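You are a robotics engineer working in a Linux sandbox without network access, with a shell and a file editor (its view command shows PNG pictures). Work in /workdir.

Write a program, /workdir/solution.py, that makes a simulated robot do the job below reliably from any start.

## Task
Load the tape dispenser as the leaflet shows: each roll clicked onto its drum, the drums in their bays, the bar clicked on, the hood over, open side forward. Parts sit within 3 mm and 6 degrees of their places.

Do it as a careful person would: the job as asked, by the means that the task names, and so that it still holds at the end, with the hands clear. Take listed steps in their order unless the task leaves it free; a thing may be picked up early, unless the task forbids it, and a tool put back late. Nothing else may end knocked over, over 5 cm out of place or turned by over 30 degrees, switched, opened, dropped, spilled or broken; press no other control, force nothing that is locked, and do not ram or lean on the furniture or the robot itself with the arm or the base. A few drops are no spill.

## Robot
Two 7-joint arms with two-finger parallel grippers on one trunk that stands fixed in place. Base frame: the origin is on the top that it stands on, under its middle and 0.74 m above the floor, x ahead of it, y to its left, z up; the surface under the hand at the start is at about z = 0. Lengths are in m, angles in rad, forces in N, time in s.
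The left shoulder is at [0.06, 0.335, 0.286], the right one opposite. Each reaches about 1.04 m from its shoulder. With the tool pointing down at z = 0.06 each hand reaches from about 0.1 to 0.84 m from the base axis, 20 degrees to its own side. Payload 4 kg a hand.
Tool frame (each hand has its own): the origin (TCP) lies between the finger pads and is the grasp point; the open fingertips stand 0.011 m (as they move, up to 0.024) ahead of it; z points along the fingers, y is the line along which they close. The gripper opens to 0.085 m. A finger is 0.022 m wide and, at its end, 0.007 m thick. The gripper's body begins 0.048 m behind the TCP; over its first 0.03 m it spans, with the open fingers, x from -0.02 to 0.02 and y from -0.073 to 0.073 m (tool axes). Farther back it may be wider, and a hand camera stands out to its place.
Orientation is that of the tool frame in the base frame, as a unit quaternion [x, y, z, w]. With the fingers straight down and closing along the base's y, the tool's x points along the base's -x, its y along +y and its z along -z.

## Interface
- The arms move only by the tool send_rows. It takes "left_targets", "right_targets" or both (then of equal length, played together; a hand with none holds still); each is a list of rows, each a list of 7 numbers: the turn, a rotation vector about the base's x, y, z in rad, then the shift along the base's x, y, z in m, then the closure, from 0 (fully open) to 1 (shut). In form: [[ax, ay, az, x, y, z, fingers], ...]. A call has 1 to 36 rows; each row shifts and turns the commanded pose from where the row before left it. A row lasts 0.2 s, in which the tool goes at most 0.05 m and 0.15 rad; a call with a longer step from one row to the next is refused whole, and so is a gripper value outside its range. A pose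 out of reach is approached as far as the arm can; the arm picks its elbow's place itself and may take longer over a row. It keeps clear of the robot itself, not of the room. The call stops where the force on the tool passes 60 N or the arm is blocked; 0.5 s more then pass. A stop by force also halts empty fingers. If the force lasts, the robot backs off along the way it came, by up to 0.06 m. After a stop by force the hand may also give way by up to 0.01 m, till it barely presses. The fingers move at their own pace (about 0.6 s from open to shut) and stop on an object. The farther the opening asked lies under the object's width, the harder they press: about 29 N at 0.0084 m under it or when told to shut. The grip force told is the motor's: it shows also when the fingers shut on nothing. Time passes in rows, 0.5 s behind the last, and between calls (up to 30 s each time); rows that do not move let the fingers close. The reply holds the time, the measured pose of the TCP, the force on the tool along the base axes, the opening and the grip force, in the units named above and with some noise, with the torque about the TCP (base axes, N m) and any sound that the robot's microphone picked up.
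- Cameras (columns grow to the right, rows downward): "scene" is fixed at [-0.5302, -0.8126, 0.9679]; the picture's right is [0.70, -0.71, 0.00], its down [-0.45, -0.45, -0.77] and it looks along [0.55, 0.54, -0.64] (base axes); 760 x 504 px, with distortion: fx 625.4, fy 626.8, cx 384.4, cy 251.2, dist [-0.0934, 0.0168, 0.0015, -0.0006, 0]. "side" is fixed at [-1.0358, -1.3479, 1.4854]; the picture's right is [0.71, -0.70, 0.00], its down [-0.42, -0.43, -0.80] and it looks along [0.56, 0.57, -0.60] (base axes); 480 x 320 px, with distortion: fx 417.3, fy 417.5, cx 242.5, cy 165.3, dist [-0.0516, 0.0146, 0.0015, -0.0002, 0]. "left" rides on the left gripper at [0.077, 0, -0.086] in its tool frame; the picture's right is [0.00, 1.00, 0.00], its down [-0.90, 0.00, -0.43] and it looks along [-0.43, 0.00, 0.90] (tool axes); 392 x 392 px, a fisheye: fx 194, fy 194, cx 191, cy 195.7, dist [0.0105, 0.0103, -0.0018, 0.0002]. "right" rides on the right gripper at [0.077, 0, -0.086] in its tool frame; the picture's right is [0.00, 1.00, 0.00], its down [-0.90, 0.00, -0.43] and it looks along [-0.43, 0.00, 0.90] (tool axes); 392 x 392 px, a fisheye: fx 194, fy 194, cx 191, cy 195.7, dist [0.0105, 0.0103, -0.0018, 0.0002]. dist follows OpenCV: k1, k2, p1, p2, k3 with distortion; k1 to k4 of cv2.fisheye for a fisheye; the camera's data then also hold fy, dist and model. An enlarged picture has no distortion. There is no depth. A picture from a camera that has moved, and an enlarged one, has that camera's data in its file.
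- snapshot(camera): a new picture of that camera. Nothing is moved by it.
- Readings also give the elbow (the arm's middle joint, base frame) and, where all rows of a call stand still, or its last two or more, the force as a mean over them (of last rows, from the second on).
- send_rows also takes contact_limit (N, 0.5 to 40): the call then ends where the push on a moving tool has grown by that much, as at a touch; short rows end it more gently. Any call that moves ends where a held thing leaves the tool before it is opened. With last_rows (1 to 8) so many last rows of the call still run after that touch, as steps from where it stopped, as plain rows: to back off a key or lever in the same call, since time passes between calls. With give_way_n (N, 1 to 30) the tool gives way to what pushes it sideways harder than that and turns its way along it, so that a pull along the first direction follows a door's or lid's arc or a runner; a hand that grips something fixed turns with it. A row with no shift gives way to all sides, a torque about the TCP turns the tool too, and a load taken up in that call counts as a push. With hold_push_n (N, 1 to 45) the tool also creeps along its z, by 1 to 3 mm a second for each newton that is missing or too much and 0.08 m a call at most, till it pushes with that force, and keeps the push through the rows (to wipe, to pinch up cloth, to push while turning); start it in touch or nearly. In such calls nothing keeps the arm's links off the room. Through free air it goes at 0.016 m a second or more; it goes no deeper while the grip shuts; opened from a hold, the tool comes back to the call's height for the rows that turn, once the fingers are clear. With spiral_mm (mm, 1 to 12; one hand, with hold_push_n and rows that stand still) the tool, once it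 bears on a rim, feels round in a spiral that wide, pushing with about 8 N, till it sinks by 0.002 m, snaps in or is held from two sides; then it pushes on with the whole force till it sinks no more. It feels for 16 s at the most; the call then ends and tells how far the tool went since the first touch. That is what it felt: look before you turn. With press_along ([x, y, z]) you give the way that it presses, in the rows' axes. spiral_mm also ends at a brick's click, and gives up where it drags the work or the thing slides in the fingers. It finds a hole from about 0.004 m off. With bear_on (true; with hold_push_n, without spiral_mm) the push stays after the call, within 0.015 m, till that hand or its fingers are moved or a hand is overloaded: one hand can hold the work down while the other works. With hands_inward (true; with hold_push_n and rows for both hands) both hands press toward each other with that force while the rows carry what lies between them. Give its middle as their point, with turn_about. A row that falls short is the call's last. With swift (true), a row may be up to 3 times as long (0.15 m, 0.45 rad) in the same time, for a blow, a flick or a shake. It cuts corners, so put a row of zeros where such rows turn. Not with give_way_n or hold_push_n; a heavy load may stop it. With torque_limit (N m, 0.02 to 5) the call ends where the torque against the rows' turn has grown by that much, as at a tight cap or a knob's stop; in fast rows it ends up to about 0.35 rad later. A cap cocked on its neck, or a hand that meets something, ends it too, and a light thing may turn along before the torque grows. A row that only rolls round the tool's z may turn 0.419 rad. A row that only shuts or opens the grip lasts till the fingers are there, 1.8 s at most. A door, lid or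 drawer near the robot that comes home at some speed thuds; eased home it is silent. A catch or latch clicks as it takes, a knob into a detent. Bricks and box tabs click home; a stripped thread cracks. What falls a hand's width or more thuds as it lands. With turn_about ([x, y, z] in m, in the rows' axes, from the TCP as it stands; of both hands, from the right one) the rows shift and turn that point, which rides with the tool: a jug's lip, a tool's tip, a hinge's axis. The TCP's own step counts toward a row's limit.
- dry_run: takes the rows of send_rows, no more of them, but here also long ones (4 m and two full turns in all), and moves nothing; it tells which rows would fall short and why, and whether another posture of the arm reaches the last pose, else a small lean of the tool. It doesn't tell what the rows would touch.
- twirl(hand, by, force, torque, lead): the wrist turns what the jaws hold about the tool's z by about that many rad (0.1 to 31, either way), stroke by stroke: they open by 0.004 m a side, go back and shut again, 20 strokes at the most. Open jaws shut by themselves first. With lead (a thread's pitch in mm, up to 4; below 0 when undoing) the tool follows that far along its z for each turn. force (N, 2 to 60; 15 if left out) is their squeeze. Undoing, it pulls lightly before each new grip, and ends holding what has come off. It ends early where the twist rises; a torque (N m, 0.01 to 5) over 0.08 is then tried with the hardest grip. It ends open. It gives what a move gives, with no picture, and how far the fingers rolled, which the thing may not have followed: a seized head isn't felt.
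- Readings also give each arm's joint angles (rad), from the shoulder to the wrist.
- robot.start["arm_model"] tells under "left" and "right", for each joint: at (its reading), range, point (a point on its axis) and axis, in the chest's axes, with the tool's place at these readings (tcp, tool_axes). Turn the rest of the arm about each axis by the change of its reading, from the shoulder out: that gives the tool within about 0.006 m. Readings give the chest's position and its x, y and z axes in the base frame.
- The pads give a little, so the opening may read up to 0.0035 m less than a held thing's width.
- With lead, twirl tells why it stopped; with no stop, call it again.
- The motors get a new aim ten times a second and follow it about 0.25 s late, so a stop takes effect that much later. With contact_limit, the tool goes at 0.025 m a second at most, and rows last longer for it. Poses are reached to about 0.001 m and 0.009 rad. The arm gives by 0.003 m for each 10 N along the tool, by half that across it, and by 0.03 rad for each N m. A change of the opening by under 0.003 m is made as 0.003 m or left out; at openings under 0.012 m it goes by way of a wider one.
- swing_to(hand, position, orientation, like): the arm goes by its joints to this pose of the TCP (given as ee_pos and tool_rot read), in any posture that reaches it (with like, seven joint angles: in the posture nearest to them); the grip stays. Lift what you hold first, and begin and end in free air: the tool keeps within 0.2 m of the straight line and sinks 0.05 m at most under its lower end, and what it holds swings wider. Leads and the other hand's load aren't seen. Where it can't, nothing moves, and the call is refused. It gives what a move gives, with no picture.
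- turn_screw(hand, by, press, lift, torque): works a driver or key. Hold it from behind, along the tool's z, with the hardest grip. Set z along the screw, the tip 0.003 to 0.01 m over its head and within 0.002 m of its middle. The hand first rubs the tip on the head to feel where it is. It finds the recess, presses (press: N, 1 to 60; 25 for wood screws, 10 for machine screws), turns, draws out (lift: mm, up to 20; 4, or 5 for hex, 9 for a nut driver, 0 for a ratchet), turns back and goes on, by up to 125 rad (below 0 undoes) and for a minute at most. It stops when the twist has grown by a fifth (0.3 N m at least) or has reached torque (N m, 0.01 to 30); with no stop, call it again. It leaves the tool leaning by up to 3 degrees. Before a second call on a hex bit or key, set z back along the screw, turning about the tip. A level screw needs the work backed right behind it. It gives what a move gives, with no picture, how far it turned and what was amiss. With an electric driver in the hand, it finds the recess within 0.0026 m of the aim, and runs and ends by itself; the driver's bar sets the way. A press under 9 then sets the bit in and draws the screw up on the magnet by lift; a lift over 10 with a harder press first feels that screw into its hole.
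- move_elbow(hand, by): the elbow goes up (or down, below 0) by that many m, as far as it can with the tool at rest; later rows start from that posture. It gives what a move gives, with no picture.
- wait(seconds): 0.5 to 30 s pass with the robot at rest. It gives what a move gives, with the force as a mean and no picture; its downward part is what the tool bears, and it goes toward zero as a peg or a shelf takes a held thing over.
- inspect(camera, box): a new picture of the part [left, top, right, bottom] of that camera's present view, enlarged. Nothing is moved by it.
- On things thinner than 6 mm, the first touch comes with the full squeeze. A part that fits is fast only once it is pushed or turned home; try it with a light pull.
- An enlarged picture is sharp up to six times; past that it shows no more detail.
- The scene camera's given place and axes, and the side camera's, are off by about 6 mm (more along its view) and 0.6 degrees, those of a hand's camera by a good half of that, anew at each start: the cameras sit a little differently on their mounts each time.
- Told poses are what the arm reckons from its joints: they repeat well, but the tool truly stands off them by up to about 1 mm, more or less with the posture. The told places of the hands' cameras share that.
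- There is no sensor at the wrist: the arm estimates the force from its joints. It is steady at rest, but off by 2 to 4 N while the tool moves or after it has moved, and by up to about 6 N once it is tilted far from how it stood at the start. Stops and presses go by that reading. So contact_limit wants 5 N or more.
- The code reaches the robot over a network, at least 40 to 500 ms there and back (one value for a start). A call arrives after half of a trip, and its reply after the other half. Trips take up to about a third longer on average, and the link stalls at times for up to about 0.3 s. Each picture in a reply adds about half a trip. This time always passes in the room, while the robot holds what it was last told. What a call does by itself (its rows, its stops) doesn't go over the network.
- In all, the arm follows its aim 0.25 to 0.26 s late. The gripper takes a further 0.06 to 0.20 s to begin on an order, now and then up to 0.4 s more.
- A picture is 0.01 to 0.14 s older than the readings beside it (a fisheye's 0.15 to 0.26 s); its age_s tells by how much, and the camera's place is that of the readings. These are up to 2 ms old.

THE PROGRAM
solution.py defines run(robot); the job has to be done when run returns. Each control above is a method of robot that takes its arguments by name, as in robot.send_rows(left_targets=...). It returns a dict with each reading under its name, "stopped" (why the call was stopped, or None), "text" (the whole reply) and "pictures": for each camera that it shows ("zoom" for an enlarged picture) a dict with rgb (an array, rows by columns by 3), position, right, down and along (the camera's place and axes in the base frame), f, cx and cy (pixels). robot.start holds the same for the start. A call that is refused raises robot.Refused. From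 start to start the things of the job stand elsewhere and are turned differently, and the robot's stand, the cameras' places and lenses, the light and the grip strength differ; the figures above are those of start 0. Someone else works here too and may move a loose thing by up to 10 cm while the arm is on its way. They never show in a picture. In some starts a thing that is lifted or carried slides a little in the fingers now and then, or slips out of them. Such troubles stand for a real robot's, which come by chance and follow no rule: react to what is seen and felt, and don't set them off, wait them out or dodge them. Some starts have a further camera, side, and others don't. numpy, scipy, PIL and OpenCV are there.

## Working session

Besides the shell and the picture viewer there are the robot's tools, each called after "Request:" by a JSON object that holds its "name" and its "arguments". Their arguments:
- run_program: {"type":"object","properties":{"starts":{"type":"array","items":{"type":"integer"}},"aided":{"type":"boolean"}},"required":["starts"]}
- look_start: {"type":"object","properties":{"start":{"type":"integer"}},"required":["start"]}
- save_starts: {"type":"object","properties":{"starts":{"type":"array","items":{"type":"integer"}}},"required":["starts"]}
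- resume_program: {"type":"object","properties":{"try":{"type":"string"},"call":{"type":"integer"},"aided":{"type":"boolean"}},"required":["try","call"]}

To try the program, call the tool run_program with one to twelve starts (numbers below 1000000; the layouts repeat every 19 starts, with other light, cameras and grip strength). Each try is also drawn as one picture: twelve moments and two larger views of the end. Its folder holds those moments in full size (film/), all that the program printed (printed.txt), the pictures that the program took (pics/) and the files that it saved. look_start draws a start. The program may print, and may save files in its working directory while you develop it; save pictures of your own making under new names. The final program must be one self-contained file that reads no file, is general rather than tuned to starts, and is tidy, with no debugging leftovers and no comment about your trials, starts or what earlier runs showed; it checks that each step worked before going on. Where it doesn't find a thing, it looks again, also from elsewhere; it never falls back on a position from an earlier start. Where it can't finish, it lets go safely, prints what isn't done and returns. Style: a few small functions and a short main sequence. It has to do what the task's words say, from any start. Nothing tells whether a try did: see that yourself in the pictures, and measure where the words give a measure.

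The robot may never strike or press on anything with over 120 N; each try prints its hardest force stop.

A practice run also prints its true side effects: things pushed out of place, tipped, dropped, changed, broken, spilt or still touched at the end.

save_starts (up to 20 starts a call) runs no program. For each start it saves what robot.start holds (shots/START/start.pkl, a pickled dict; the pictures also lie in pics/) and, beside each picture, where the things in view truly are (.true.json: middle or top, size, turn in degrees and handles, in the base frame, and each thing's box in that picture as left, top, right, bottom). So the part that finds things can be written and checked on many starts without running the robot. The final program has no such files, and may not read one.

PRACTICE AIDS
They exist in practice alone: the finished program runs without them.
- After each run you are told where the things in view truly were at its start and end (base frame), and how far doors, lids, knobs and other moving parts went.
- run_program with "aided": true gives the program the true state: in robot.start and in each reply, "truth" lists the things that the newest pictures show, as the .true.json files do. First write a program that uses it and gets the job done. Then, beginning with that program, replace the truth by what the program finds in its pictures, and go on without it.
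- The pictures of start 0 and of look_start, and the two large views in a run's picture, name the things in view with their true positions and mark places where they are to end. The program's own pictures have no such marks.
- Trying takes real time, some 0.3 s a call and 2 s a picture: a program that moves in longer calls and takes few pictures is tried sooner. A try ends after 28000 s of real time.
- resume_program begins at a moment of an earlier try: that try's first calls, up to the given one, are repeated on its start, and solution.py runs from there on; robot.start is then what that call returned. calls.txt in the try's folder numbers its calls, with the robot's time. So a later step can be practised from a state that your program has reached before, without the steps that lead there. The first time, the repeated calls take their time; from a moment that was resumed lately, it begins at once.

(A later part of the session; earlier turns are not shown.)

Request:
{"name": "run_program", "arguments": {"starts": [79,86,87,88,89,90,91,92,93,94], "aided": true}}

```text
start 79: the program ran to its end; ended at 973 s after 521 calls; force stops 0; side effects: none; picture: runs/051_start79/film.png
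truly, at the start (base frame, m): bench tape dispenser middle [0.246, -0.205, 0.042], turned -79.0 degrees; yellow drum middle [0.355, 0.239, 0.023], turned -82.0 degrees; red drum middle [0.37, 0.138, 0.029], turned -82.0 degrees; blue drum middle [0.427, -0.085, 0.031], turned 48.0 degrees; clear dust hood middle [0.392, -0.478, 0.068], turned -117.0 degrees; narrow tape roll middle [0.221, 0.224, 0.006], turned -69.0 degrees; medium tape roll middle [0.152, 0.004, 0.012], turned 93.0 degrees; wide tape roll middle [0.133, -0.471, 0.018], turned -164.0 degrees; tape rest bar middle [0.143, -0.625, 0.006], turned 22.0 degrees; leaflet middle [0.608, -0.203, 0.133], turned -88.0 degrees; loading board middle [0.37, 0.138, 0.007], turned -82.0 degrees
truly, at the end (base frame, m): bench tape dispenser middle [0.246, -0.205, 0.042], turned -79.0 degrees; yellow drum middle [0.25, -0.144, 0.07], turned -169.0 degrees; red drum middle [0.259, -0.19, 0.07], turned 11.0 degrees; blue drum middle [0.271, -0.25, 0.07], turned 11.0 degrees; clear dust hood middle [0.261, -0.203, 0.082], turned -79.0 degrees; narrow tape roll middle [0.25, -0.144, 0.07], turned -169.0 degrees; medium tape roll middle [0.259, -0.19, 0.07], turned 11.0 degrees; wide tape roll middle [0.271, -0.25, 0.07], turned -169.0 degrees; tape rest bar middle [0.177, -0.219, 0.058], turned -79.0 degrees; leaflet middle [0.608, -0.203, 0.133], turned -88.0 degrees; loading board middle [0.371, 0.137, 0.007], turned -81.0 degrees
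632 the loaded blue drum slipped out; trying again
708 the loaded blue drum slipped out; trying again
troubles 2

start 86: the program ran to its end; ended at 1234 s after 635 calls; force stops 0; side effects: none; picture: runs/051_start86/film.png
truly, at the start (base frame, m): bench tape dispenser middle [0.245, 0.057, 0.042], turned -53.0 degrees; yellow drum middle [0.42, 0.48, 0.023], turned -89.0 degrees; red drum middle [0.421, 0.378, 0.029], turned -89.0 degrees; blue drum middle [0.422, 0.277, 0.035], turned -89.0 degrees; clear dust hood middle [0.36, -0.2, 0.068], turned 147.0 degrees; narrow tape roll middle [0.108, 0.448, 0.006], turned 174.0 degrees; medium tape roll middle [0.168, 0.317, 0.012], turned -86.0 degrees; wide tape roll middle [0.085, -0.195, 0.018], turned -143.0 degrees; tape rest bar middle [0.328, -0.372, 0.006], turned 26.0 degrees; leaflet middle [0.588, 0.115, 0.133], turned -90.0 degrees; loading board middle [0.421, 0.378, 0.007], turned -89.0 degrees
truly, at the end (base frame, m): bench tape dispenser middle [0.245, 0.057, 0.042], turned -53.0 degrees; yellow drum middle [0.222, 0.115, 0.07], turned 37.0 degrees; red drum middle [0.251, 0.077, 0.07], turned 37.0 degrees; blue drum middle [0.287, 0.028, 0.07], turned 37.0 degrees; clear dust hood middle [0.257, 0.066, 0.082], turned -53.0 degrees; narrow tape roll middle [0.222, 0.115, 0.07], turned -143.0 degrees; medium tape roll middle [0.251, 0.077, 0.07], turned 37.0 degrees; wide tape roll middle [0.287, 0.028, 0.07], turned 37.0 degrees; tape rest bar middle [0.19, 0.015, 0.058], turned -53.0 degrees; leaflet middle [0.588, 0.115, 0.133], turned -90.0 degrees; loading board middle [0.422, 0.379, 0.007], turned -90.0 degrees
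724 the blue drum isn't where it was; trying again
789 the blue drum has fallen over; beginning the step anew
816 the 36 mm roll slipped out
troubles 3

start 87: the program ran to its end; ended at 854 s after 455 calls; force stops 0; side effects: none; picture: runs/051_start87/film.png
truly, at the start (base frame, m): bench tape dispenser middle [0.291, 0.298, 0.042], turned -88.0 degrees; yellow drum middle [0.361, 0.729, 0.023], turned -82.0 degrees; red drum middle [0.375, 0.628, 0.029], turned -82.0 degrees; blue drum middle [0.389, 0.527, 0.035], turned -82.0 degrees; clear dust hood middle [0.435, -0.03, 0.068], turned -13.0 degrees; narrow tape roll middle [0.105, 0.714, 0.006], turned -133.0 degrees; medium tape roll middle [0.158, 0.558, 0.012], turned 46.0 degrees; wide tape roll middle [0.213, 0.069, 0.018], turned 66.0 degrees; tape rest bar middle [0.172, -0.1, 0.006], turned 4.0 degrees; loading board middle [0.375, 0.628, 0.007], turned -82.0 degrees; leaflet middle [0.588, 0.33, 0.133], turned -97.0 degrees
truly, at the end (base frame, m): bench tape dispenser middle [0.291, 0.298, 0.042], turned -88.0 degrees; yellow drum middle [0.304, 0.359, 0.07], turned -178.0 degrees; red drum middle [0.307, 0.311, 0.07], turned 2.0 degrees; blue drum middle [0.309, 0.251, 0.07], turned 2.0 degrees; clear dust hood middle [0.307, 0.3, 0.082], turned -87.0 degrees; narrow tape roll middle [0.304, 0.359, 0.07], turned -178.0 degrees; medium tape roll middle [0.307, 0.311, 0.07], turned 2.0 degrees; wide tape roll middle [0.309, 0.251, 0.07], turned -178.0 degrees; tape rest bar middle [0.221, 0.295, 0.058], turned -88.0 degrees; leaflet middle [0.588, 0.33, 0.133], turned -97.0 degrees; loading board middle [0.376, 0.628, 0.007], turned -83.0 degrees
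773 the dispenser isn't where it was; trying again
troubles 1

start 88: the program ran to its end; ended at 938 s after 467 calls; force stops 0; side effects: none; picture: runs/051_start88/film.png
truly, at the start (base frame, m): bench tape dispenser middle [0.219, 0.088, 0.042], turned 173.0 degrees; yellow drum middle [0.364, 0.53, 0.023], turned -92.0 degrees; red drum middle [0.195, 0.55, 0.025], turned -99.0 degrees; blue drum middle [0.356, 0.326, 0.035], turned -92.0 degrees; clear dust hood middle [0.355, -0.144, 0.068], turned -86.0 degrees; narrow tape roll middle [0.213, 0.336, 0.006], turned -139.0 degrees; medium tape roll middle [0.022, 0.19, 0.012], turned -89.0 degrees; wide tape roll middle [0.224, -0.086, 0.018], turned -13.0 degrees; tape rest bar middle [0.211, -0.259, 0.006], turned 66.0 degrees; loading board middle [0.36, 0.428, 0.007], turned -92.0 degrees; leaflet middle [0.577, 0.182, 0.133], turned -95.0 degrees; sealed tape carton middle [0.61, 0.63, 0.055], turned -84.0 degrees
truly, at the end (base frame, m): bench tape dispenser middle [0.219, 0.088, 0.042], turned 173.0 degrees; yellow drum middle [0.276, 0.065, 0.07], turned 83.0 degrees; red drum middle [0.229, 0.07, 0.07], turned -97.0 degrees; blue drum middle [0.17, 0.078, 0.07], turned -97.0 degrees; clear dust hood middle [0.217, 0.072, 0.082], turned 173.0 degrees; narrow tape roll middle [0.276, 0.065, 0.07], turned -97.0 degrees; medium tape roll middle [0.229, 0.07, 0.07], turned -97.0 degrees; wide tape roll middle [0.17, 0.078, 0.07], turned 83.0 degrees; tape rest bar middle [0.228, 0.157, 0.058], turned -7.0 degrees; loading board middle [0.36, 0.428, 0.007], turned -92.0 degrees; leaflet middle [0.577, 0.182, 0.133], turned -95.0 degrees
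troubles 0

start 89: the program ran to its end; ended at 778 s after 452 calls; force stops 0; side effects: none; picture: runs/051_start89/film.png
truly, at the start (base frame, m): bench tape dispenser middle [0.225, 0.008, 0.042], turned 8.0 degrees; yellow drum middle [0.37, 0.41, 0.023], turned -93.0 degrees; red drum middle [0.406, 0.057, 0.025], turned 16.0 degrees; blue drum middle [0.358, 0.207, 0.035], turned -93.0 degrees; clear dust hood middle [0.448, -0.298, 0.068], turned -86.0 degrees; narrow tape roll middle [0.199, 0.349, 0.006], turned 144.0 degrees; medium tape roll middle [0.12, 0.185, 0.012], turned -64.0 degrees; wide tape roll middle [0.321, -0.264, 0.018], turned -95.0 degrees; tape rest bar middle [0.211, -0.414, 0.006], turned 121.0 degrees; leaflet middle [0.603, 0.036, 0.133], turned -87.0 degrees; loading board middle [0.364, 0.309, 0.007], turned -93.0 degrees
truly, at the end (base frame, m): bench tape dispenser middle [0.225, 0.008, 0.042], turned 8.0 degrees; yellow drum middle [0.164, 0.016, 0.07], turned 98.0 degrees; red drum middle [0.211, 0.023, 0.07], turned -82.0 degrees; blue drum middle [0.27, 0.031, 0.07], turned -82.0 degrees; clear dust hood middle [0.224, 0.024, 0.082], turned 8.0 degrees; narrow tape roll middle [0.164, 0.016, 0.07], turned -82.0 degrees; medium tape roll middle [0.211, 0.023, 0.07], turned 98.0 degrees; wide tape roll middle [0.27, 0.031, 0.07], turned -82.0 degrees; tape rest bar middle [0.234, -0.061, 0.058], turned -172.0 degrees; loading board middle [0.364, 0.309, 0.007], turned -94.0 degrees; leaflet middle [0.603, 0.036, 0.133], turned -87.0 degrees
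troubles 0

start 90: the program ran to its end; ended at 804 s after 440 calls; force stops 0; side effects: none; picture: runs/051_start90/film.png
truly, at the start (base frame, m): bench tape dispenser middle [0.37, -0.01, 0.042], turned -86.0 degrees; yellow drum middle [0.377, 0.415, 0.023], turned -82.0 degrees; red drum middle [0.391, 0.314, 0.029], turned -82.0 degrees; blue drum middle [0.214, 0.11, 0.031], turned -118.0 degrees; clear dust hood middle [0.419, -0.241, 0.068], turned 96.0 degrees; narrow tape roll middle [0.19, 0.393, 0.006], turned -79.0 degrees; medium tape roll middle [0.014, 0.199, 0.012], turned -1.0 degrees; wide tape roll middle [0.181, -0.051, 0.018], turned 49.0 degrees; tape rest bar middle [0.267, -0.501, 0.006], turned 93.0 degrees; leaflet middle [0.603, -0.012, 0.133], turned -88.0 degrees; loading board middle [0.391, 0.314, 0.007], turned -82.0 degrees
truly, at the end (base frame, m): bench tape dispenser middle [0.37, -0.01, 0.042], turned -86.0 degrees; yellow drum middle [0.382, 0.052, 0.07], turned 4.0 degrees; red drum middle [0.385, 0.004, 0.07], turned 4.0 degrees; blue drum middle [0.39, -0.057, 0.07], turned 4.0 degrees; clear dust hood middle [0.385, -0.01, 0.082], turned -86.0 degrees; narrow tape roll middle [0.382, 0.052, 0.07], turned 4.0 degrees; medium tape roll middle [0.385, 0.004, 0.07], turned 4.0 degrees; wide tape roll middle [0.39, -0.057, 0.07], turned -176.0 degrees; tape rest bar middle [0.3, -0.015, 0.058], turned 94.0 degrees; leaflet middle [0.603, -0.012, 0.133], turned -88.0 degrees; loading board middle [0.392, 0.313, 0.007], turned -82.0 degrees
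troubles 0

start 91: the program ran to its end; ended at 1019 s after 480 calls; force stops 0; side effects: none; picture: runs/051_start91/film.png
truly, at the start (base frame, m): bench tape dispenser middle [0.297, 0.162, 0.042], turned 130.0 degrees; yellow drum middle [0.445, 0.385, 0.019], turned -82.0 degrees; red drum middle [0.579, 0.287, 0.029], turned -138.0 degrees; blue drum middle [0.503, 0.219, 0.035], turned -138.0 degrees; clear dust hood middle [0.11, -0.069, 0.068], turned 49.0 degrees; narrow tape roll middle [0.468, 0.575, 0.006], turned -109.0 degrees; medium tape roll middle [0.291, 0.423, 0.012], turned 114.0 degrees; wide tape roll middle [0.039, 0.142, 0.018], turned 64.0 degrees; tape rest bar middle [0.023, -0.164, 0.006], turned 140.0 degrees; leaflet middle [0.4, -0.093, 0.133], turned -135.0 degrees; loading board middle [0.579, 0.287, 0.007], turned -138.0 degrees
truly, at the end (base frame, m): bench tape dispenser middle [0.297, 0.162, 0.042], turned 130.0 degrees; yellow drum middle [0.322, 0.106, 0.07], turned 40.0 degrees; red drum middle [0.292, 0.142, 0.07], turned 40.0 degrees; blue drum middle [0.253, 0.189, 0.07], turned 40.0 degrees; clear dust hood middle [0.285, 0.153, 0.082], turned 130.0 degrees; narrow tape roll middle [0.322, 0.106, 0.07], turned 40.0 degrees; medium tape roll middle [0.292, 0.142, 0.07], turned 40.0 degrees; wide tape roll middle [0.253, 0.189, 0.07], turned -140.0 degrees; tape rest bar middle [0.351, 0.207, 0.058], turned -50.0 degrees; leaflet middle [0.4, -0.093, 0.133], turned -135.0 degrees; loading board middle [0.58, 0.288, 0.007], turned -138.0 degrees
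troubles 0

start 92: the program ran to its end; ended at 966 s after 487 calls; force stops 0; side effects: none; picture: runs/051_start92/film.png
truly, at the start (base frame, m): bench tape dispenser middle [0.298, -0.282, 0.042], turned 28.0 degrees; yellow drum middle [0.35, 0.166, 0.023], turned -89.0 degrees; red drum middle [0.351, 0.064, 0.029], turned -89.0 degrees; blue drum middle [0.478, 0.052, 0.031], turned -55.0 degrees; clear dust hood middle [0.351, -0.492, 0.068], turned -8.0 degrees; narrow tape roll middle [0.187, 0.093, 0.006], turned -23.0 degrees; medium tape roll middle [0.181, -0.042, 0.012], turned -176.0 degrees; wide tape roll middle [0.155, -0.556, 0.018], turned 163.0 degrees; tape rest bar middle [0.32, -0.741, 0.006], turned -112.0 degrees; leaflet middle [0.594, -0.228, 0.133], turned -86.0 degrees; loading board middle [0.351, 0.064, 0.007], turned -89.0 degrees
truly, at the end (base frame, m): bench tape dispenser middle [0.298, -0.282, 0.042], turned 28.0 degrees; yellow drum middle [0.238, -0.296, 0.07], turned 118.0 degrees; red drum middle [0.28, -0.273, 0.07], turned -62.0 degrees; blue drum middle [0.333, -0.246, 0.07], turned 118.0 degrees; clear dust hood middle [0.29, -0.268, 0.082], turned 28.0 degrees; narrow tape roll middle [0.238, -0.296, 0.07], turned -62.0 degrees; medium tape roll middle [0.28, -0.273, 0.07], turned -62.0 degrees; wide tape roll middle [0.333, -0.246, 0.07], turned 118.0 degrees; tape rest bar middle [0.331, -0.344, 0.058], turned 28.0 degrees; leaflet middle [0.594, -0.228, 0.133], turned -86.0 degrees; loading board middle [0.351, 0.064, 0.007], turned -89.0 degrees
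552 the blue drum slipped out; trying again
829 the bar slipped out; trying again
troubles 2

start 93: the program ran to its end; ended at 886 s after 441 calls; force stops 0; side effects: none; picture: runs/051_start93/film.png
truly, at the start (base frame, m): bench tape dispenser middle [0.244, 0.115, 0.042], turned -93.0 degrees; yellow drum middle [0.544, 0.384, 0.019], turned 14.0 degrees; red drum middle [0.355, 0.39, 0.029], turned -90.0 degrees; blue drum middle [0.355, 0.288, 0.035], turned -90.0 degrees; clear dust hood middle [0.348, -0.125, 0.068], turned -93.0 degrees; narrow tape roll middle [0.076, 0.474, 0.006], turned 33.0 degrees; medium tape roll middle [0.207, 0.325, 0.012], turned 37.0 degrees; wide tape roll middle [0.359, -0.347, 0.018], turned -17.0 degrees; tape rest bar middle [0.16, -0.216, 0.006], turned 1.0 degrees; sealed tape carton middle [0.61, 0.63, 0.055], turned -84.0 degrees; leaflet middle [0.548, 0.096, 0.133], turned -88.0 degrees; loading board middle [0.355, 0.39, 0.007], turned -90.0 degrees
truly, at the end (base frame, m): bench tape dispenser middle [0.244, 0.115, 0.042], turned -93.0 degrees; yellow drum middle [0.262, 0.174, 0.07], turned 178.0 degrees; red drum middle [0.26, 0.127, 0.07], turned 177.0 degrees; blue drum middle [0.258, 0.066, 0.07], turned 178.0 degrees; clear dust hood middle [0.261, 0.115, 0.082], turned -92.0 degrees; narrow tape roll middle [0.262, 0.174, 0.07], turned 178.0 degrees; medium tape roll middle [0.26, 0.127, 0.07], turned -3.0 degrees; wide tape roll middle [0.258, 0.066, 0.07], turned -2.0 degrees; tape rest bar middle [0.174, 0.119, 0.058], turned -93.0 degrees; leaflet middle [0.548, 0.096, 0.133], turned -88.0 degrees; loading board middle [0.355, 0.39, 0.007], turned -90.0 degrees
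troubles 0

start 94: the program ran to its end; ended at 864 s after 502 calls; force stops 0; side effects: none; picture: runs/051_start94/film.png
truly, at the start (base frame, m): bench tape dispenser middle [0.473, -0.058, 0.042], turned -11.0 degrees; yellow drum middle [0.986, -0.062, 0.019], turned 93.0 degrees; red drum middle [0.779, -0.053, 0.029], turned -176.0 degrees; blue drum middle [0.677, -0.06, 0.035], turned -176.0 degrees; clear dust hood middle [0.217, -0.078, 0.068], turned -101.0 degrees; narrow tape roll middle [0.458, 0.138, 0.006], turned 76.0 degrees; medium tape roll middle [0.734, 0.117, 0.012], turned 17.0 degrees; wide tape roll middle [0.387, 0.27, 0.018], turned -160.0 degrees; tape rest bar middle [0.214, 0.058, 0.006], turned 177.0 degrees; leaflet middle [0.534, -0.301, 0.133], turned -176.0 degrees
truly, at the end (base frame, m): bench tape dispenser middle [0.473, -0.058, 0.042], turned -11.0 degrees; yellow drum middle [0.417, -0.031, 0.07], turned 79.0 degrees; red drum middle [0.464, -0.04, 0.07], turned 79.0 degrees; blue drum middle [0.524, -0.052, 0.07], turned 80.0 degrees; clear dust hood middle [0.476, -0.043, 0.082], turned -11.0 degrees; narrow tape roll middle [0.417, -0.031, 0.07], turned 79.0 degrees; medium tape roll middle [0.464, -0.04, 0.07], turned -101.0 degrees; wide tape roll middle [0.524, -0.052, 0.07], turned 80.0 degrees; tape rest bar middle [0.46, -0.127, 0.058], turned 169.0 degrees; leaflet middle [0.534, -0.301, 0.133], turned -176.0 degrees; loading board middle [0.784, -0.051, 0.007], turned -176.0 degrees
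troubles 0
```

```bash
cd /workdir; awk '$1>=690 && $1<=830' runs/051_start86/log.txt | cut -c1-190 | head -90; echo; awk '$1>=755 && $1<=800' runs/051_start87/log.txt | cut -c1-190 | head -30; grep -h END runs/051*/log.txt
```

```text
  697.5 travel left [ 1.39  0.53  0.    1.63 -0.29  0.85 -2.  ] [ 0.09 -0.19  0.18] 15deg
  705.0   fit#154 36 mm roll l1 share 0.95 d [-0.7   0.05 -0.21] 0.3deg err [0.48 0.63 0.12] tilt 0.4/0 yaw 120.1/-143.0 0.1s
  707.2   fit#155 36 mm roll l1 share 0.90 d [ 0.25 -0.45  1.28] 0.1deg err [0.73 0.18 1.4 ] tilt 0.4/0 yaw 120.0/-143.0 0.1s
  710.0   hold off [-0.46 -0.75 -0.4 ] [ 1.36  0.74 -0.04  1.76 -0.38  0.52 -1.85]
  711.0   grip 56.00 56.8/0.1
  714.7 put 36 mm roll left
  714.7 travel left [-0.07  0.28  0.    1.97 -0.32  0.93 -1.31] [0.42 0.28 0.19] 14deg
  724.0 locate_load 56.8 0.1
  724.0   fit#156 36 mm roll l1 share 0.82 d [ 0.35  0.62 -0.11] 0.4deg err [ 0.92 -0.15  0.16] tilt 0.6/1 yaw 165.3/-98.0 0.1s
  724.0   fit#157 blue drum l1 share 0.00 d [ 0.33 -0.07  0.02] 0.0deg err [163.22 -33.18   7.61] tilt 0.3/149 yaw 45.6/149.0 0.1s
  724.0   fit#158 blue drum l1 share 0.04 d [ 9.49 -6.61  0.58] 3.3deg err [172.39 -39.72   8.17] tilt 0.3/149 yaw 42.3/149.0 0.1s
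  724.0 PRINT the blue drum isn't where it was; trying again
  724.0 find blue drum
  724.0 study blue drum [0.42 0.28 0.04]
  724.0 travel right [ 0.64  0.51 -0.29  1.92 -0.33  0.01  2.52] [0.43 0.15 0.19] 42deg
  738.9 judge 
  738.9   fit#159 blue drum r1 share 0.03 d [12.46 -6.98  1.  ] 9.1deg err [175.35 -40.1    8.6 ] tilt 2.7/149 yaw 36.9/149.0 0.1s
  738.9  -> judge 0.03 0.03
  738.9 travel right [ 0.94  0.95  0.    0.61 -0.    1.57  0.94] [0.45 0.2  0.22] 0deg
  746.4 judge 
  746.4   fit#160 blue drum r2 share 0.06 d [17.17 -6.79 -1.53] 9.2deg err [180.07 -39.9    6.07] tilt 9.3/149 yaw 45.6/149.0 0.1s
  746.4  -> judge 0.06 0.06
  746.4  -> study False
  746.4 travel right [1.28 0.87 0.   0.7  0.38 1.59 0.63] [0.35 0.24 0.27] 22deg
  750.4 travel right [ 0.72  0.85 -0.    0.78 -0.38  1.57 -0.05] [0.44 0.16 0.26] 22deg
  754.5 travel right [ 0.54  0.65 -0.01  1.4  -0.84  0.98 -1.94] [0.48 0.15 0.25] 42deg
  762.9 travel right [ 1.32 -0.13 -0.    2.15  0.44  0.44 -2.4 ] [0.22 0.07 0.34] 42deg
  768.4   cands [(0.105, 0.25, 0.32), (0.095, 0.2, 0.03), (0.057, 0.29, -0.01), (0.01, 0.15, 0.09)] 3.0s
  768.4 examine blue drum [0.26 0.31 0.03]
  768.4 travel right [ 1.24  0.61 -0.    1.37 -0.24  0.84 -1.72] [0.21 0.28 0.22] 22deg
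  776.8 travel right [ 1.07  1.06 -0.    0.46 -0.34  1.8  -0.49] [0.27 0.27 0.22] 22deg
  782.1    ! swing_to  thud 
  782.1 travel right [1.33 0.08 0.01 2.18 0.83 0.25 0.96] [0.23 0.12 0.28] 42deg
  789.2   fit#161 blue drum r3 share 0.53 d [ 0.01 -1.87  0.61] 1.4deg err [ 0.83 -0.11  0.56] tilt 149.4/149 yaw 17.9/149.0 0.2s
  789.2   fit#162 blue drum r3 share 0.53 d [ 0.21  0.84 -1.27] 2.0deg err [ 0.83 -0.11  0.56] tilt 149.4/149 yaw 17.8/149.0 0.2s
  789.2   fit#163 blue drum r3 share 0.53 d [0.46 0.26 0.25] 2.2deg err [ 0.83 -0.11  0.55] tilt 149.4/149 yaw 17.8/149.0 0.2s
  789.2   fit#164 blue drum r3 share 0.53 d [ 0.26  0.81 -0.3 ] 1.1deg err [ 0.82 -0.11  0.55] tilt 149.5/149 yaw 17.8/149.0 0.2s
  789.2   fit#165 blue drum r3 share 0.53 d [0.02 0.3  0.1 ] 1.3deg err [ 0.82 -0.11  0.55] tilt 149.5/149 yaw 17.8/149.0 0.2s
  789.2   fit#166 blue drum r3 share 0.53 d [ 0.1   0.89 -0.58] 0.9deg err [ 0.82 -0.11  0.56] tilt 149.5/149 yaw 17.8/149.0 0.2s
  789.2   fit#167 blue drum r3 share 0.53 d [ 0.5   0.76 -0.84] 3.1deg err [ 0.83 -0.11  0.56] tilt 149.4/149 yaw 17.8/149.0 0.2s
  789.2   fit#168 blue drum r3 share 0.53 d [-0.08  0.45 -1.51] 1.4deg err [ 0.83 -0.11  0.56] tilt 149.4/149 yaw 17.8/149.0 0.2s
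  789.2   fit#169 blue drum r3 share 0.53 d [ 0.55  1.08 -1.51] 2.5deg err [ 0.82 -0.11  0.56] tilt 149.4/149 yaw 17.8/149.0 0.2s
  789.2 study blue drum [0.26 0.31 0.03]
  789.2 judge 
  789.2   fit#170 blue drum r3 share 0.53 d [-0. -0. -0.] 0.0deg err [ 0.82 -0.11  0.56] tilt 149.5/149 yaw 17.8/149.0 0.2s
  789.2  -> judge 0.53 0.53
  789.2  -> study True
  789.2 PRINT the blue drum has fallen over; beginning the step anew
  789.2 set_down left
  789.2 travel left [-1.2   0.31  0.    2.01 -0.33  0.9  -1.18] [0.26 0.62 0.17] 15deg
  815.5 locate_load 56.3 0.0
  815.5   fit#171 36 mm roll l1 share 0.02 d [-0.82  0.07  0.47] 7.6deg err [ 58.9  184.7  126.34] tilt 7.6/0 yaw -136.1/-83.0 0.1s
  815.5   fit#172 36 mm roll l1 share 0.12 d [ 8.35 -4.76 15.26] 3.6deg err [ 68.06 179.88 141.13] tilt 3.7/0 yaw -136.1/-83.0 0.1s
  815.5 PRINT the 36 mm roll slipped out
  815.5   offsets blue drum 165.6 -6.2 149.4
  815.5   offsets blue drum 175.8 -6.2 149.4
  815.5   offsets blue drum 235.0 -6.2 149.4
  815.5   offsets blue drum 235.0 -6.2 149.4
  815.5 pick blue drum
  818.5 travel right [ 1.3   1.04  0.    0.49  0.01  1.62 -1.85] [0.24 0.32 0.21] 1deg

  755.4   fit#130 hood l1 share 0.78 d [ 0.82 -0.75  0.08] 0.2deg err [ 0.73 -0.62 -0.64] tilt 0.5/0 yaw -13.1/-13.0 0.1s
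  758.4   hold off [-0.07 -0.44  0.31] [ 0.74  0.66 -0.03  1.47  0.01  1.02 -0.54]
  759.7   width left 35.6/0.0 -> 19.7/27.5
  763.5 put hood left
  763.5 travel left [ 0.12 -0.1   0.    2.06 -0.    1.19  1.41] [0.31 0.3  0.28] 0deg
  772.9 locate_load 19.7 27.5
  772.9   fit#131 hood l1 share 0.42 d [-0.01  0.78 -3.19] 0.2deg err [-1.   -0.06 -3.33] tilt 0.5/1 yaw -87.6/-87.0 0.1s
  772.9   fit#132 hood l1 share 0.42 d [-0.06  0.72 -3.67] 0.3deg err [-1.05 -0.12 -3.81] tilt 0.5/1 yaw -87.6/-87.0 0.1s
  772.9   fit#133 hood l1 share 0.57 d [ 1.56  0.82 -0.58] 1.1deg err [ 0.58 -0.01 -0.72] tilt 1.1/1 yaw -87.3/-87.0 0.1s
  772.9   fit#134 hood l1 share 0.57 d [ 1.56  0.81 -0.59] 1.1deg err [ 0.57 -0.02 -0.73] tilt 1.1/1 yaw -87.3/-87.0 0.1s
  772.9   fit#135 dispenser l1 share 0.38 d [0.92 0.33 0.24] 0.6deg err [0.05 0.46 0.54] tilt 0.2/0 yaw -87.8/-88.0 0.1s
  772.9   fit#136 dispenser l1 share 0.38 d [0.97 0.32 0.42] 0.6deg err [0.1  0.44 0.73] tilt 0.2/0 yaw -87.9/-88.0 0.1s
  772.9 PRINT the dispenser isn't where it was; trying again
  775.2 find dispenser
  775.2 study dispenser [0.29 0.3  0.04]
  775.2 travel right [ 0.89  0.61 -0.    1.01 -0.38  1.52 -0.21] [0.32 0.18 0.33] 22deg
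  783.7 travel right [1.41 0.55 0.   1.51 0.42 0.93 0.23] [0.25 0.2  0.21] 22deg
  790.6 judge 
  790.6   fit#137 dispenser r2 share 0.69 d [-0.2  -0.26 -0.19] 0.5deg err [-1.07 -0.14  0.11] tilt 0.2/0 yaw -87.4/-88.0 0.2s
  790.6   fit#138 dispenser r2 share 0.36 d [ 2.95  0.2  -0.07] 4.1deg err [1.88 0.07 0.04] tilt 4.0/0 yaw 92.5/-88.0 0.2s
  790.6  -> judge 0.69 0.16
  790.6  -> study True
  790.6 put hood left
  790.6 travel left [ 0.14 -0.09  0.    2.05  0.01  1.2   1.38] [0.31 0.3  0.28] 1deg
  972.5 END cpu 175.542666652 rss 375
 1233.9 END cpu 224.315496098 rss 366
  853.7 END cpu 124.323647013 rss 378
  937.5 END cpu 123.807811671 rss 360
  778.2 END cpu 114.596892067 rss 356
  803.9 END cpu 126.378018617 rss 359
 1018.7 END cpu 131.31946981 rss 379
  965.6 END cpu 145.043542819 rss 373
  886.3 END cpu 112.299643373 rss 374
  863.9 END cpu 112.523190489 rss 352
```

```bash
cd /workdir; grep -n "blue\|!" runs/051_start86/log.txt | cut -c1-190 | head -40; awk '$1>=640 && $1<=700' runs/051_start86/log.txt | cut -c1-190
```

```text
117:  183.0 study blue drum [0.42 0.28 0.03]
120:  188.1   fit#41 blue drum l1 share 0.79 d [-0.16  0.91  5.79] 3.3deg err [1.87 0.13 1.79] tilt 0.3/0 yaw 45.8/-89.0 0.1s
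159:  248.8    ! send_rows stopped in row 21 (left hand): the force on the tool changed by as much as was asked; the   
161:  250.4    ! send_rows  snap 
162:  251.2    ! send_rows stopped in row 2 (left hand): the held thing left the tool; the commanded pose is now the   
198:  335.1    ! send_rows stopped in row 9 (right hand): the force on the tool changed by as much as was asked; the   
234:  407.5    ! send_rows stopped in row 21 (left hand): the force on the tool changed by as much as was asked; the   
236:  409.1    ! send_rows  snap 
237:  410.1    ! send_rows stopped in row 3 (left hand): the held thing left the tool; the commanded pose is now the   
277:  483.6   offsets blue drum 0.5 1.0 0.3
278:  483.6   offsets blue drum 102.1 1.0 0.3
279:  483.6   offsets blue drum 204.1 1.0 0.3
280:  483.6   offsets blue drum 0.5 1.0 0.3
293:  519.9   fit#100 blue drum l1 share 0.79 d [-0.41 -0.69  0.27] 0.4deg err [1.46 0.43 2.06] tilt 0.2/0 yaw 45.8/-89.0 0.1s
299:  531.3   fit#103 blue drum l1 share 0.73 d [-0.56 -0.55 -0.46] 0.2deg err [ 0.89 -0.12  1.6 ] tilt 0.3/0 yaw 45.6/-89.0 0.1s
331:  576.6    ! swing_to stopped (left hand): the held thing left the tool; the commanded pose is now the measured  thud stopped (left hand): the held thing left the tool; the commanded pos
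422:  724.0   fit#157 blue drum l1 share 0.00 d [ 0.33 -0.07  0.02] 0.0deg err [163.22 -33.18   7.61] tilt 0.3/149 yaw 45.6/149.0 0.1s
423:  724.0   fit#158 blue drum l1 share 0.04 d [ 9.49 -6.61  0.58] 3.3deg err [172.39 -39.72   8.17] tilt 0.3/149 yaw 42.3/149.0 0.1s
424:  724.0 PRINT the blue drum isn't where it was; trying again
425:  724.0 find blue drum
426:  724.0 study blue drum [0.42 0.28 0.04]
429:  738.9   fit#159 blue drum r1 share 0.03 d [12.46 -6.98  1.  ] 9.1deg err [175.35 -40.1    8.6 ] tilt 2.7/149 yaw 36.9/149.0 0.1s
433:  746.4   fit#160 blue drum r2 share 0.06 d [17.17 -6.79 -1.53] 9.2deg err [180.07 -39.9    6.07] tilt 9.3/149 yaw 45.6/149.0 0.1s
441:  768.4 examine blue drum [0.26 0.31 0.03]
444:  782.1    ! swing_to  thud 
446:  789.2   fit#161 blue drum r3 share 0.53 d [ 0.01 -1.87  0.61] 1.4deg err [ 0.83 -0.11  0.56] tilt 149.4/149 yaw 17.9/149.0 0.2s
447:  789.2   fit#162 blue drum r3 share 0.53 d [ 0.21  0.84 -1.27] 2.0deg err [ 0.83 -0.11  0.56] tilt 149.4/149 yaw 17.8/149.0 0.2s
448:  789.2   fit#163 blue drum r3 share 0.53 d [0.46 0.26 0.25] 2.2deg err [ 0.83 -0.11  0.55] tilt 149.4/149 yaw 17.8/149.0 0.2s
449:  789.2   fit#164 blue drum r3 share 0.53 d [ 0.26  0.81 -0.3 ] 1.1deg err [ 0.82 -0.11  0.55] tilt 149.5/149 yaw 17.8/149.0 0.2s
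450:  789.2   fit#165 blue drum r3 share 0.53 d [0.02 0.3  0.1 ] 1.3deg err [ 0.82 -0.11  0.55] tilt 149.5/149 yaw 17.8/149.0 0.2s
451:  789.2   fit#166 blue drum r3 share 0.53 d [ 0.1   0.89 -0.58] 0.9deg err [ 0.82 -0.11  0.56] tilt 149.5/149 yaw 17.8/149.0 0.2s
452:  789.2   fit#167 blue drum r3 share 0.53 d [ 0.5   0.76 -0.84] 3.1deg err [ 0.83 -0.11  0.56] tilt 149.4/149 yaw 17.8/149.0 0.2s
453:  789.2   fit#168 blue drum r3 share 0.53 d [-0.08  0.45 -1.51] 1.4deg err [ 0.83 -0.11  0.56] tilt 149.4/149 yaw 17.8/149.0 0.2s
454:  789.2   fit#169 blue drum r3 share 0.53 d [ 0.55  1.08 -1.51] 2.5deg err [ 0.82 -0.11  0.56] tilt 149.4/149 yaw 17.8/149.0 0.2s
455:  789.2 study blue drum [0.26 0.31 0.03]
457:  789.2   fit#170 blue drum r3 share 0.53 d [-0. -0. -0.] 0.0deg err [ 0.82 -0.11  0.56] tilt 149.5/149 yaw 17.8/149.0 0.2s
460:  789.2 PRINT the blue drum has fallen over; beginning the step anew
467:  815.5   offsets blue drum 165.6 -6.2 149.4
468:  815.5   offsets blue drum 175.8 -6.2 149.4
469:  815.5   offsets blue drum 235.0 -6.2 149.4
  644.6 travel right [-0.48  0.11 -0.    2.16 -0.57  1.4   0.15] [ 0.28 -0.26  0.27] 42deg
  651.7 travel left [ 0.51  0.77 -0.    1.19 -0.68  1.51  0.42] [ 0.41 -0.09  0.24] 42deg
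  660.0 travel right [-2.28  0.28 -0.    2.19 -0.34  1.35  1.74] [ 0.05 -0.5   0.21] 42deg
  667.1   cands [(0.181, 0.09, -0.19), (0.071, -0.09, 0.5), (0.066, -0.09, 0.4), (0.06, -0.09, 0.31)] 8.1s
  667.1 examine 36 mm roll [ 0.09 -0.19  0.02]
  667.1 travel left [ 1.45  0.43  0.    1.66 -0.    1.05  0.43] [ 0.11 -0.12  0.2 ] 0deg
  679.9 travel left [ 0.96  0.46 -0.01  1.94 -0.96  0.94 -0.78] [ 0.13 -0.13  0.2 ] 42deg
  685.0 travel right [-2.53  0.14  0.    2.18  0.29  1.5   1.66] [-0.07 -0.32  0.26] 42deg
  689.4   fit#144 36 mm roll r3 share 0.74 d [-1.14 -4.7   0.6 ] 0.6deg err [1.17 0.57 0.3 ] tilt 0.1/0 yaw 0.6/-143.0 0.2s
  689.4   fit#145 36 mm roll r3 share 0.75 d [ 1.16 -0.01  0.88] 1.2deg err [1.19 0.58 0.33] tilt 0.1/0 yaw 120.1/-143.0 0.2s
  689.4   fit#146 36 mm roll r3 share 0.73 d [1.23 0.18 0.5 ] 1.3deg err [1.18 0.58 0.28] tilt 0.1/0 yaw 65.3/-143.0 0.2s
  689.4   fit#147 36 mm roll r3 share 0.75 d [1.3  0.19 0.23] 1.1deg err [1.18 0.58 0.32] tilt 0.1/0 yaw 120.1/-143.0 0.2s
  689.4   fit#148 36 mm roll r3 share 0.73 d [ 1.01 -0.54  0.52] 0.6deg err [1.2  0.59 0.32] tilt 0.1/0 yaw 64.3/-143.0 0.2s
  689.4   fit#149 36 mm roll r3 share 0.74 d [0.7  0.45 0.98] 0.6deg err [1.19 0.58 0.3 ] tilt 0.1/0 yaw 65.3/-143.0 0.2s
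  689.4   fit#150 36 mm roll r3 share 0.75 d [ 1.39 -0.71  0.46] 1.7deg err [1.19 0.58 0.31] tilt 0.1/0 yaw 50.6/-143.0 0.2s
  689.4   fit#151 36 mm roll r3 share 0.75 d [ 0.81 -0.83  0.65] 0.8deg err [1.19 0.58 0.3 ] tilt 0.1/0 yaw 115.8/-143.0 0.2s
  689.4   fit#152 36 mm roll r3 share 0.75 d [ 1.12 -0.82  1.13] 2.4deg err [1.18 0.57 0.25] tilt 0.1/0 yaw 120.2/-143.0 0.2s
  689.4 study 36 mm roll [ 0.09 -0.19  0.02]
  689.4 judge 
  689.4   fit#153 36 mm roll r3 share 0.75 d [0.01 0.02 0.07] 0.1deg err [1.19 0.58 0.32] tilt 0.1/0 yaw 120.1/-143.0 0.2s
  689.4  -> judge 0.75 0.75
  689.4  -> study True
  689.4   offsets 36 mm roll 577.5 -46.3 0.3
  689.4 pick 36 mm roll
  697.5 travel left [ 1.39  0.53  0.    1.63 -0.29  0.85 -2.  ] [ 0.09 -0.19  0.18] 15deg
```

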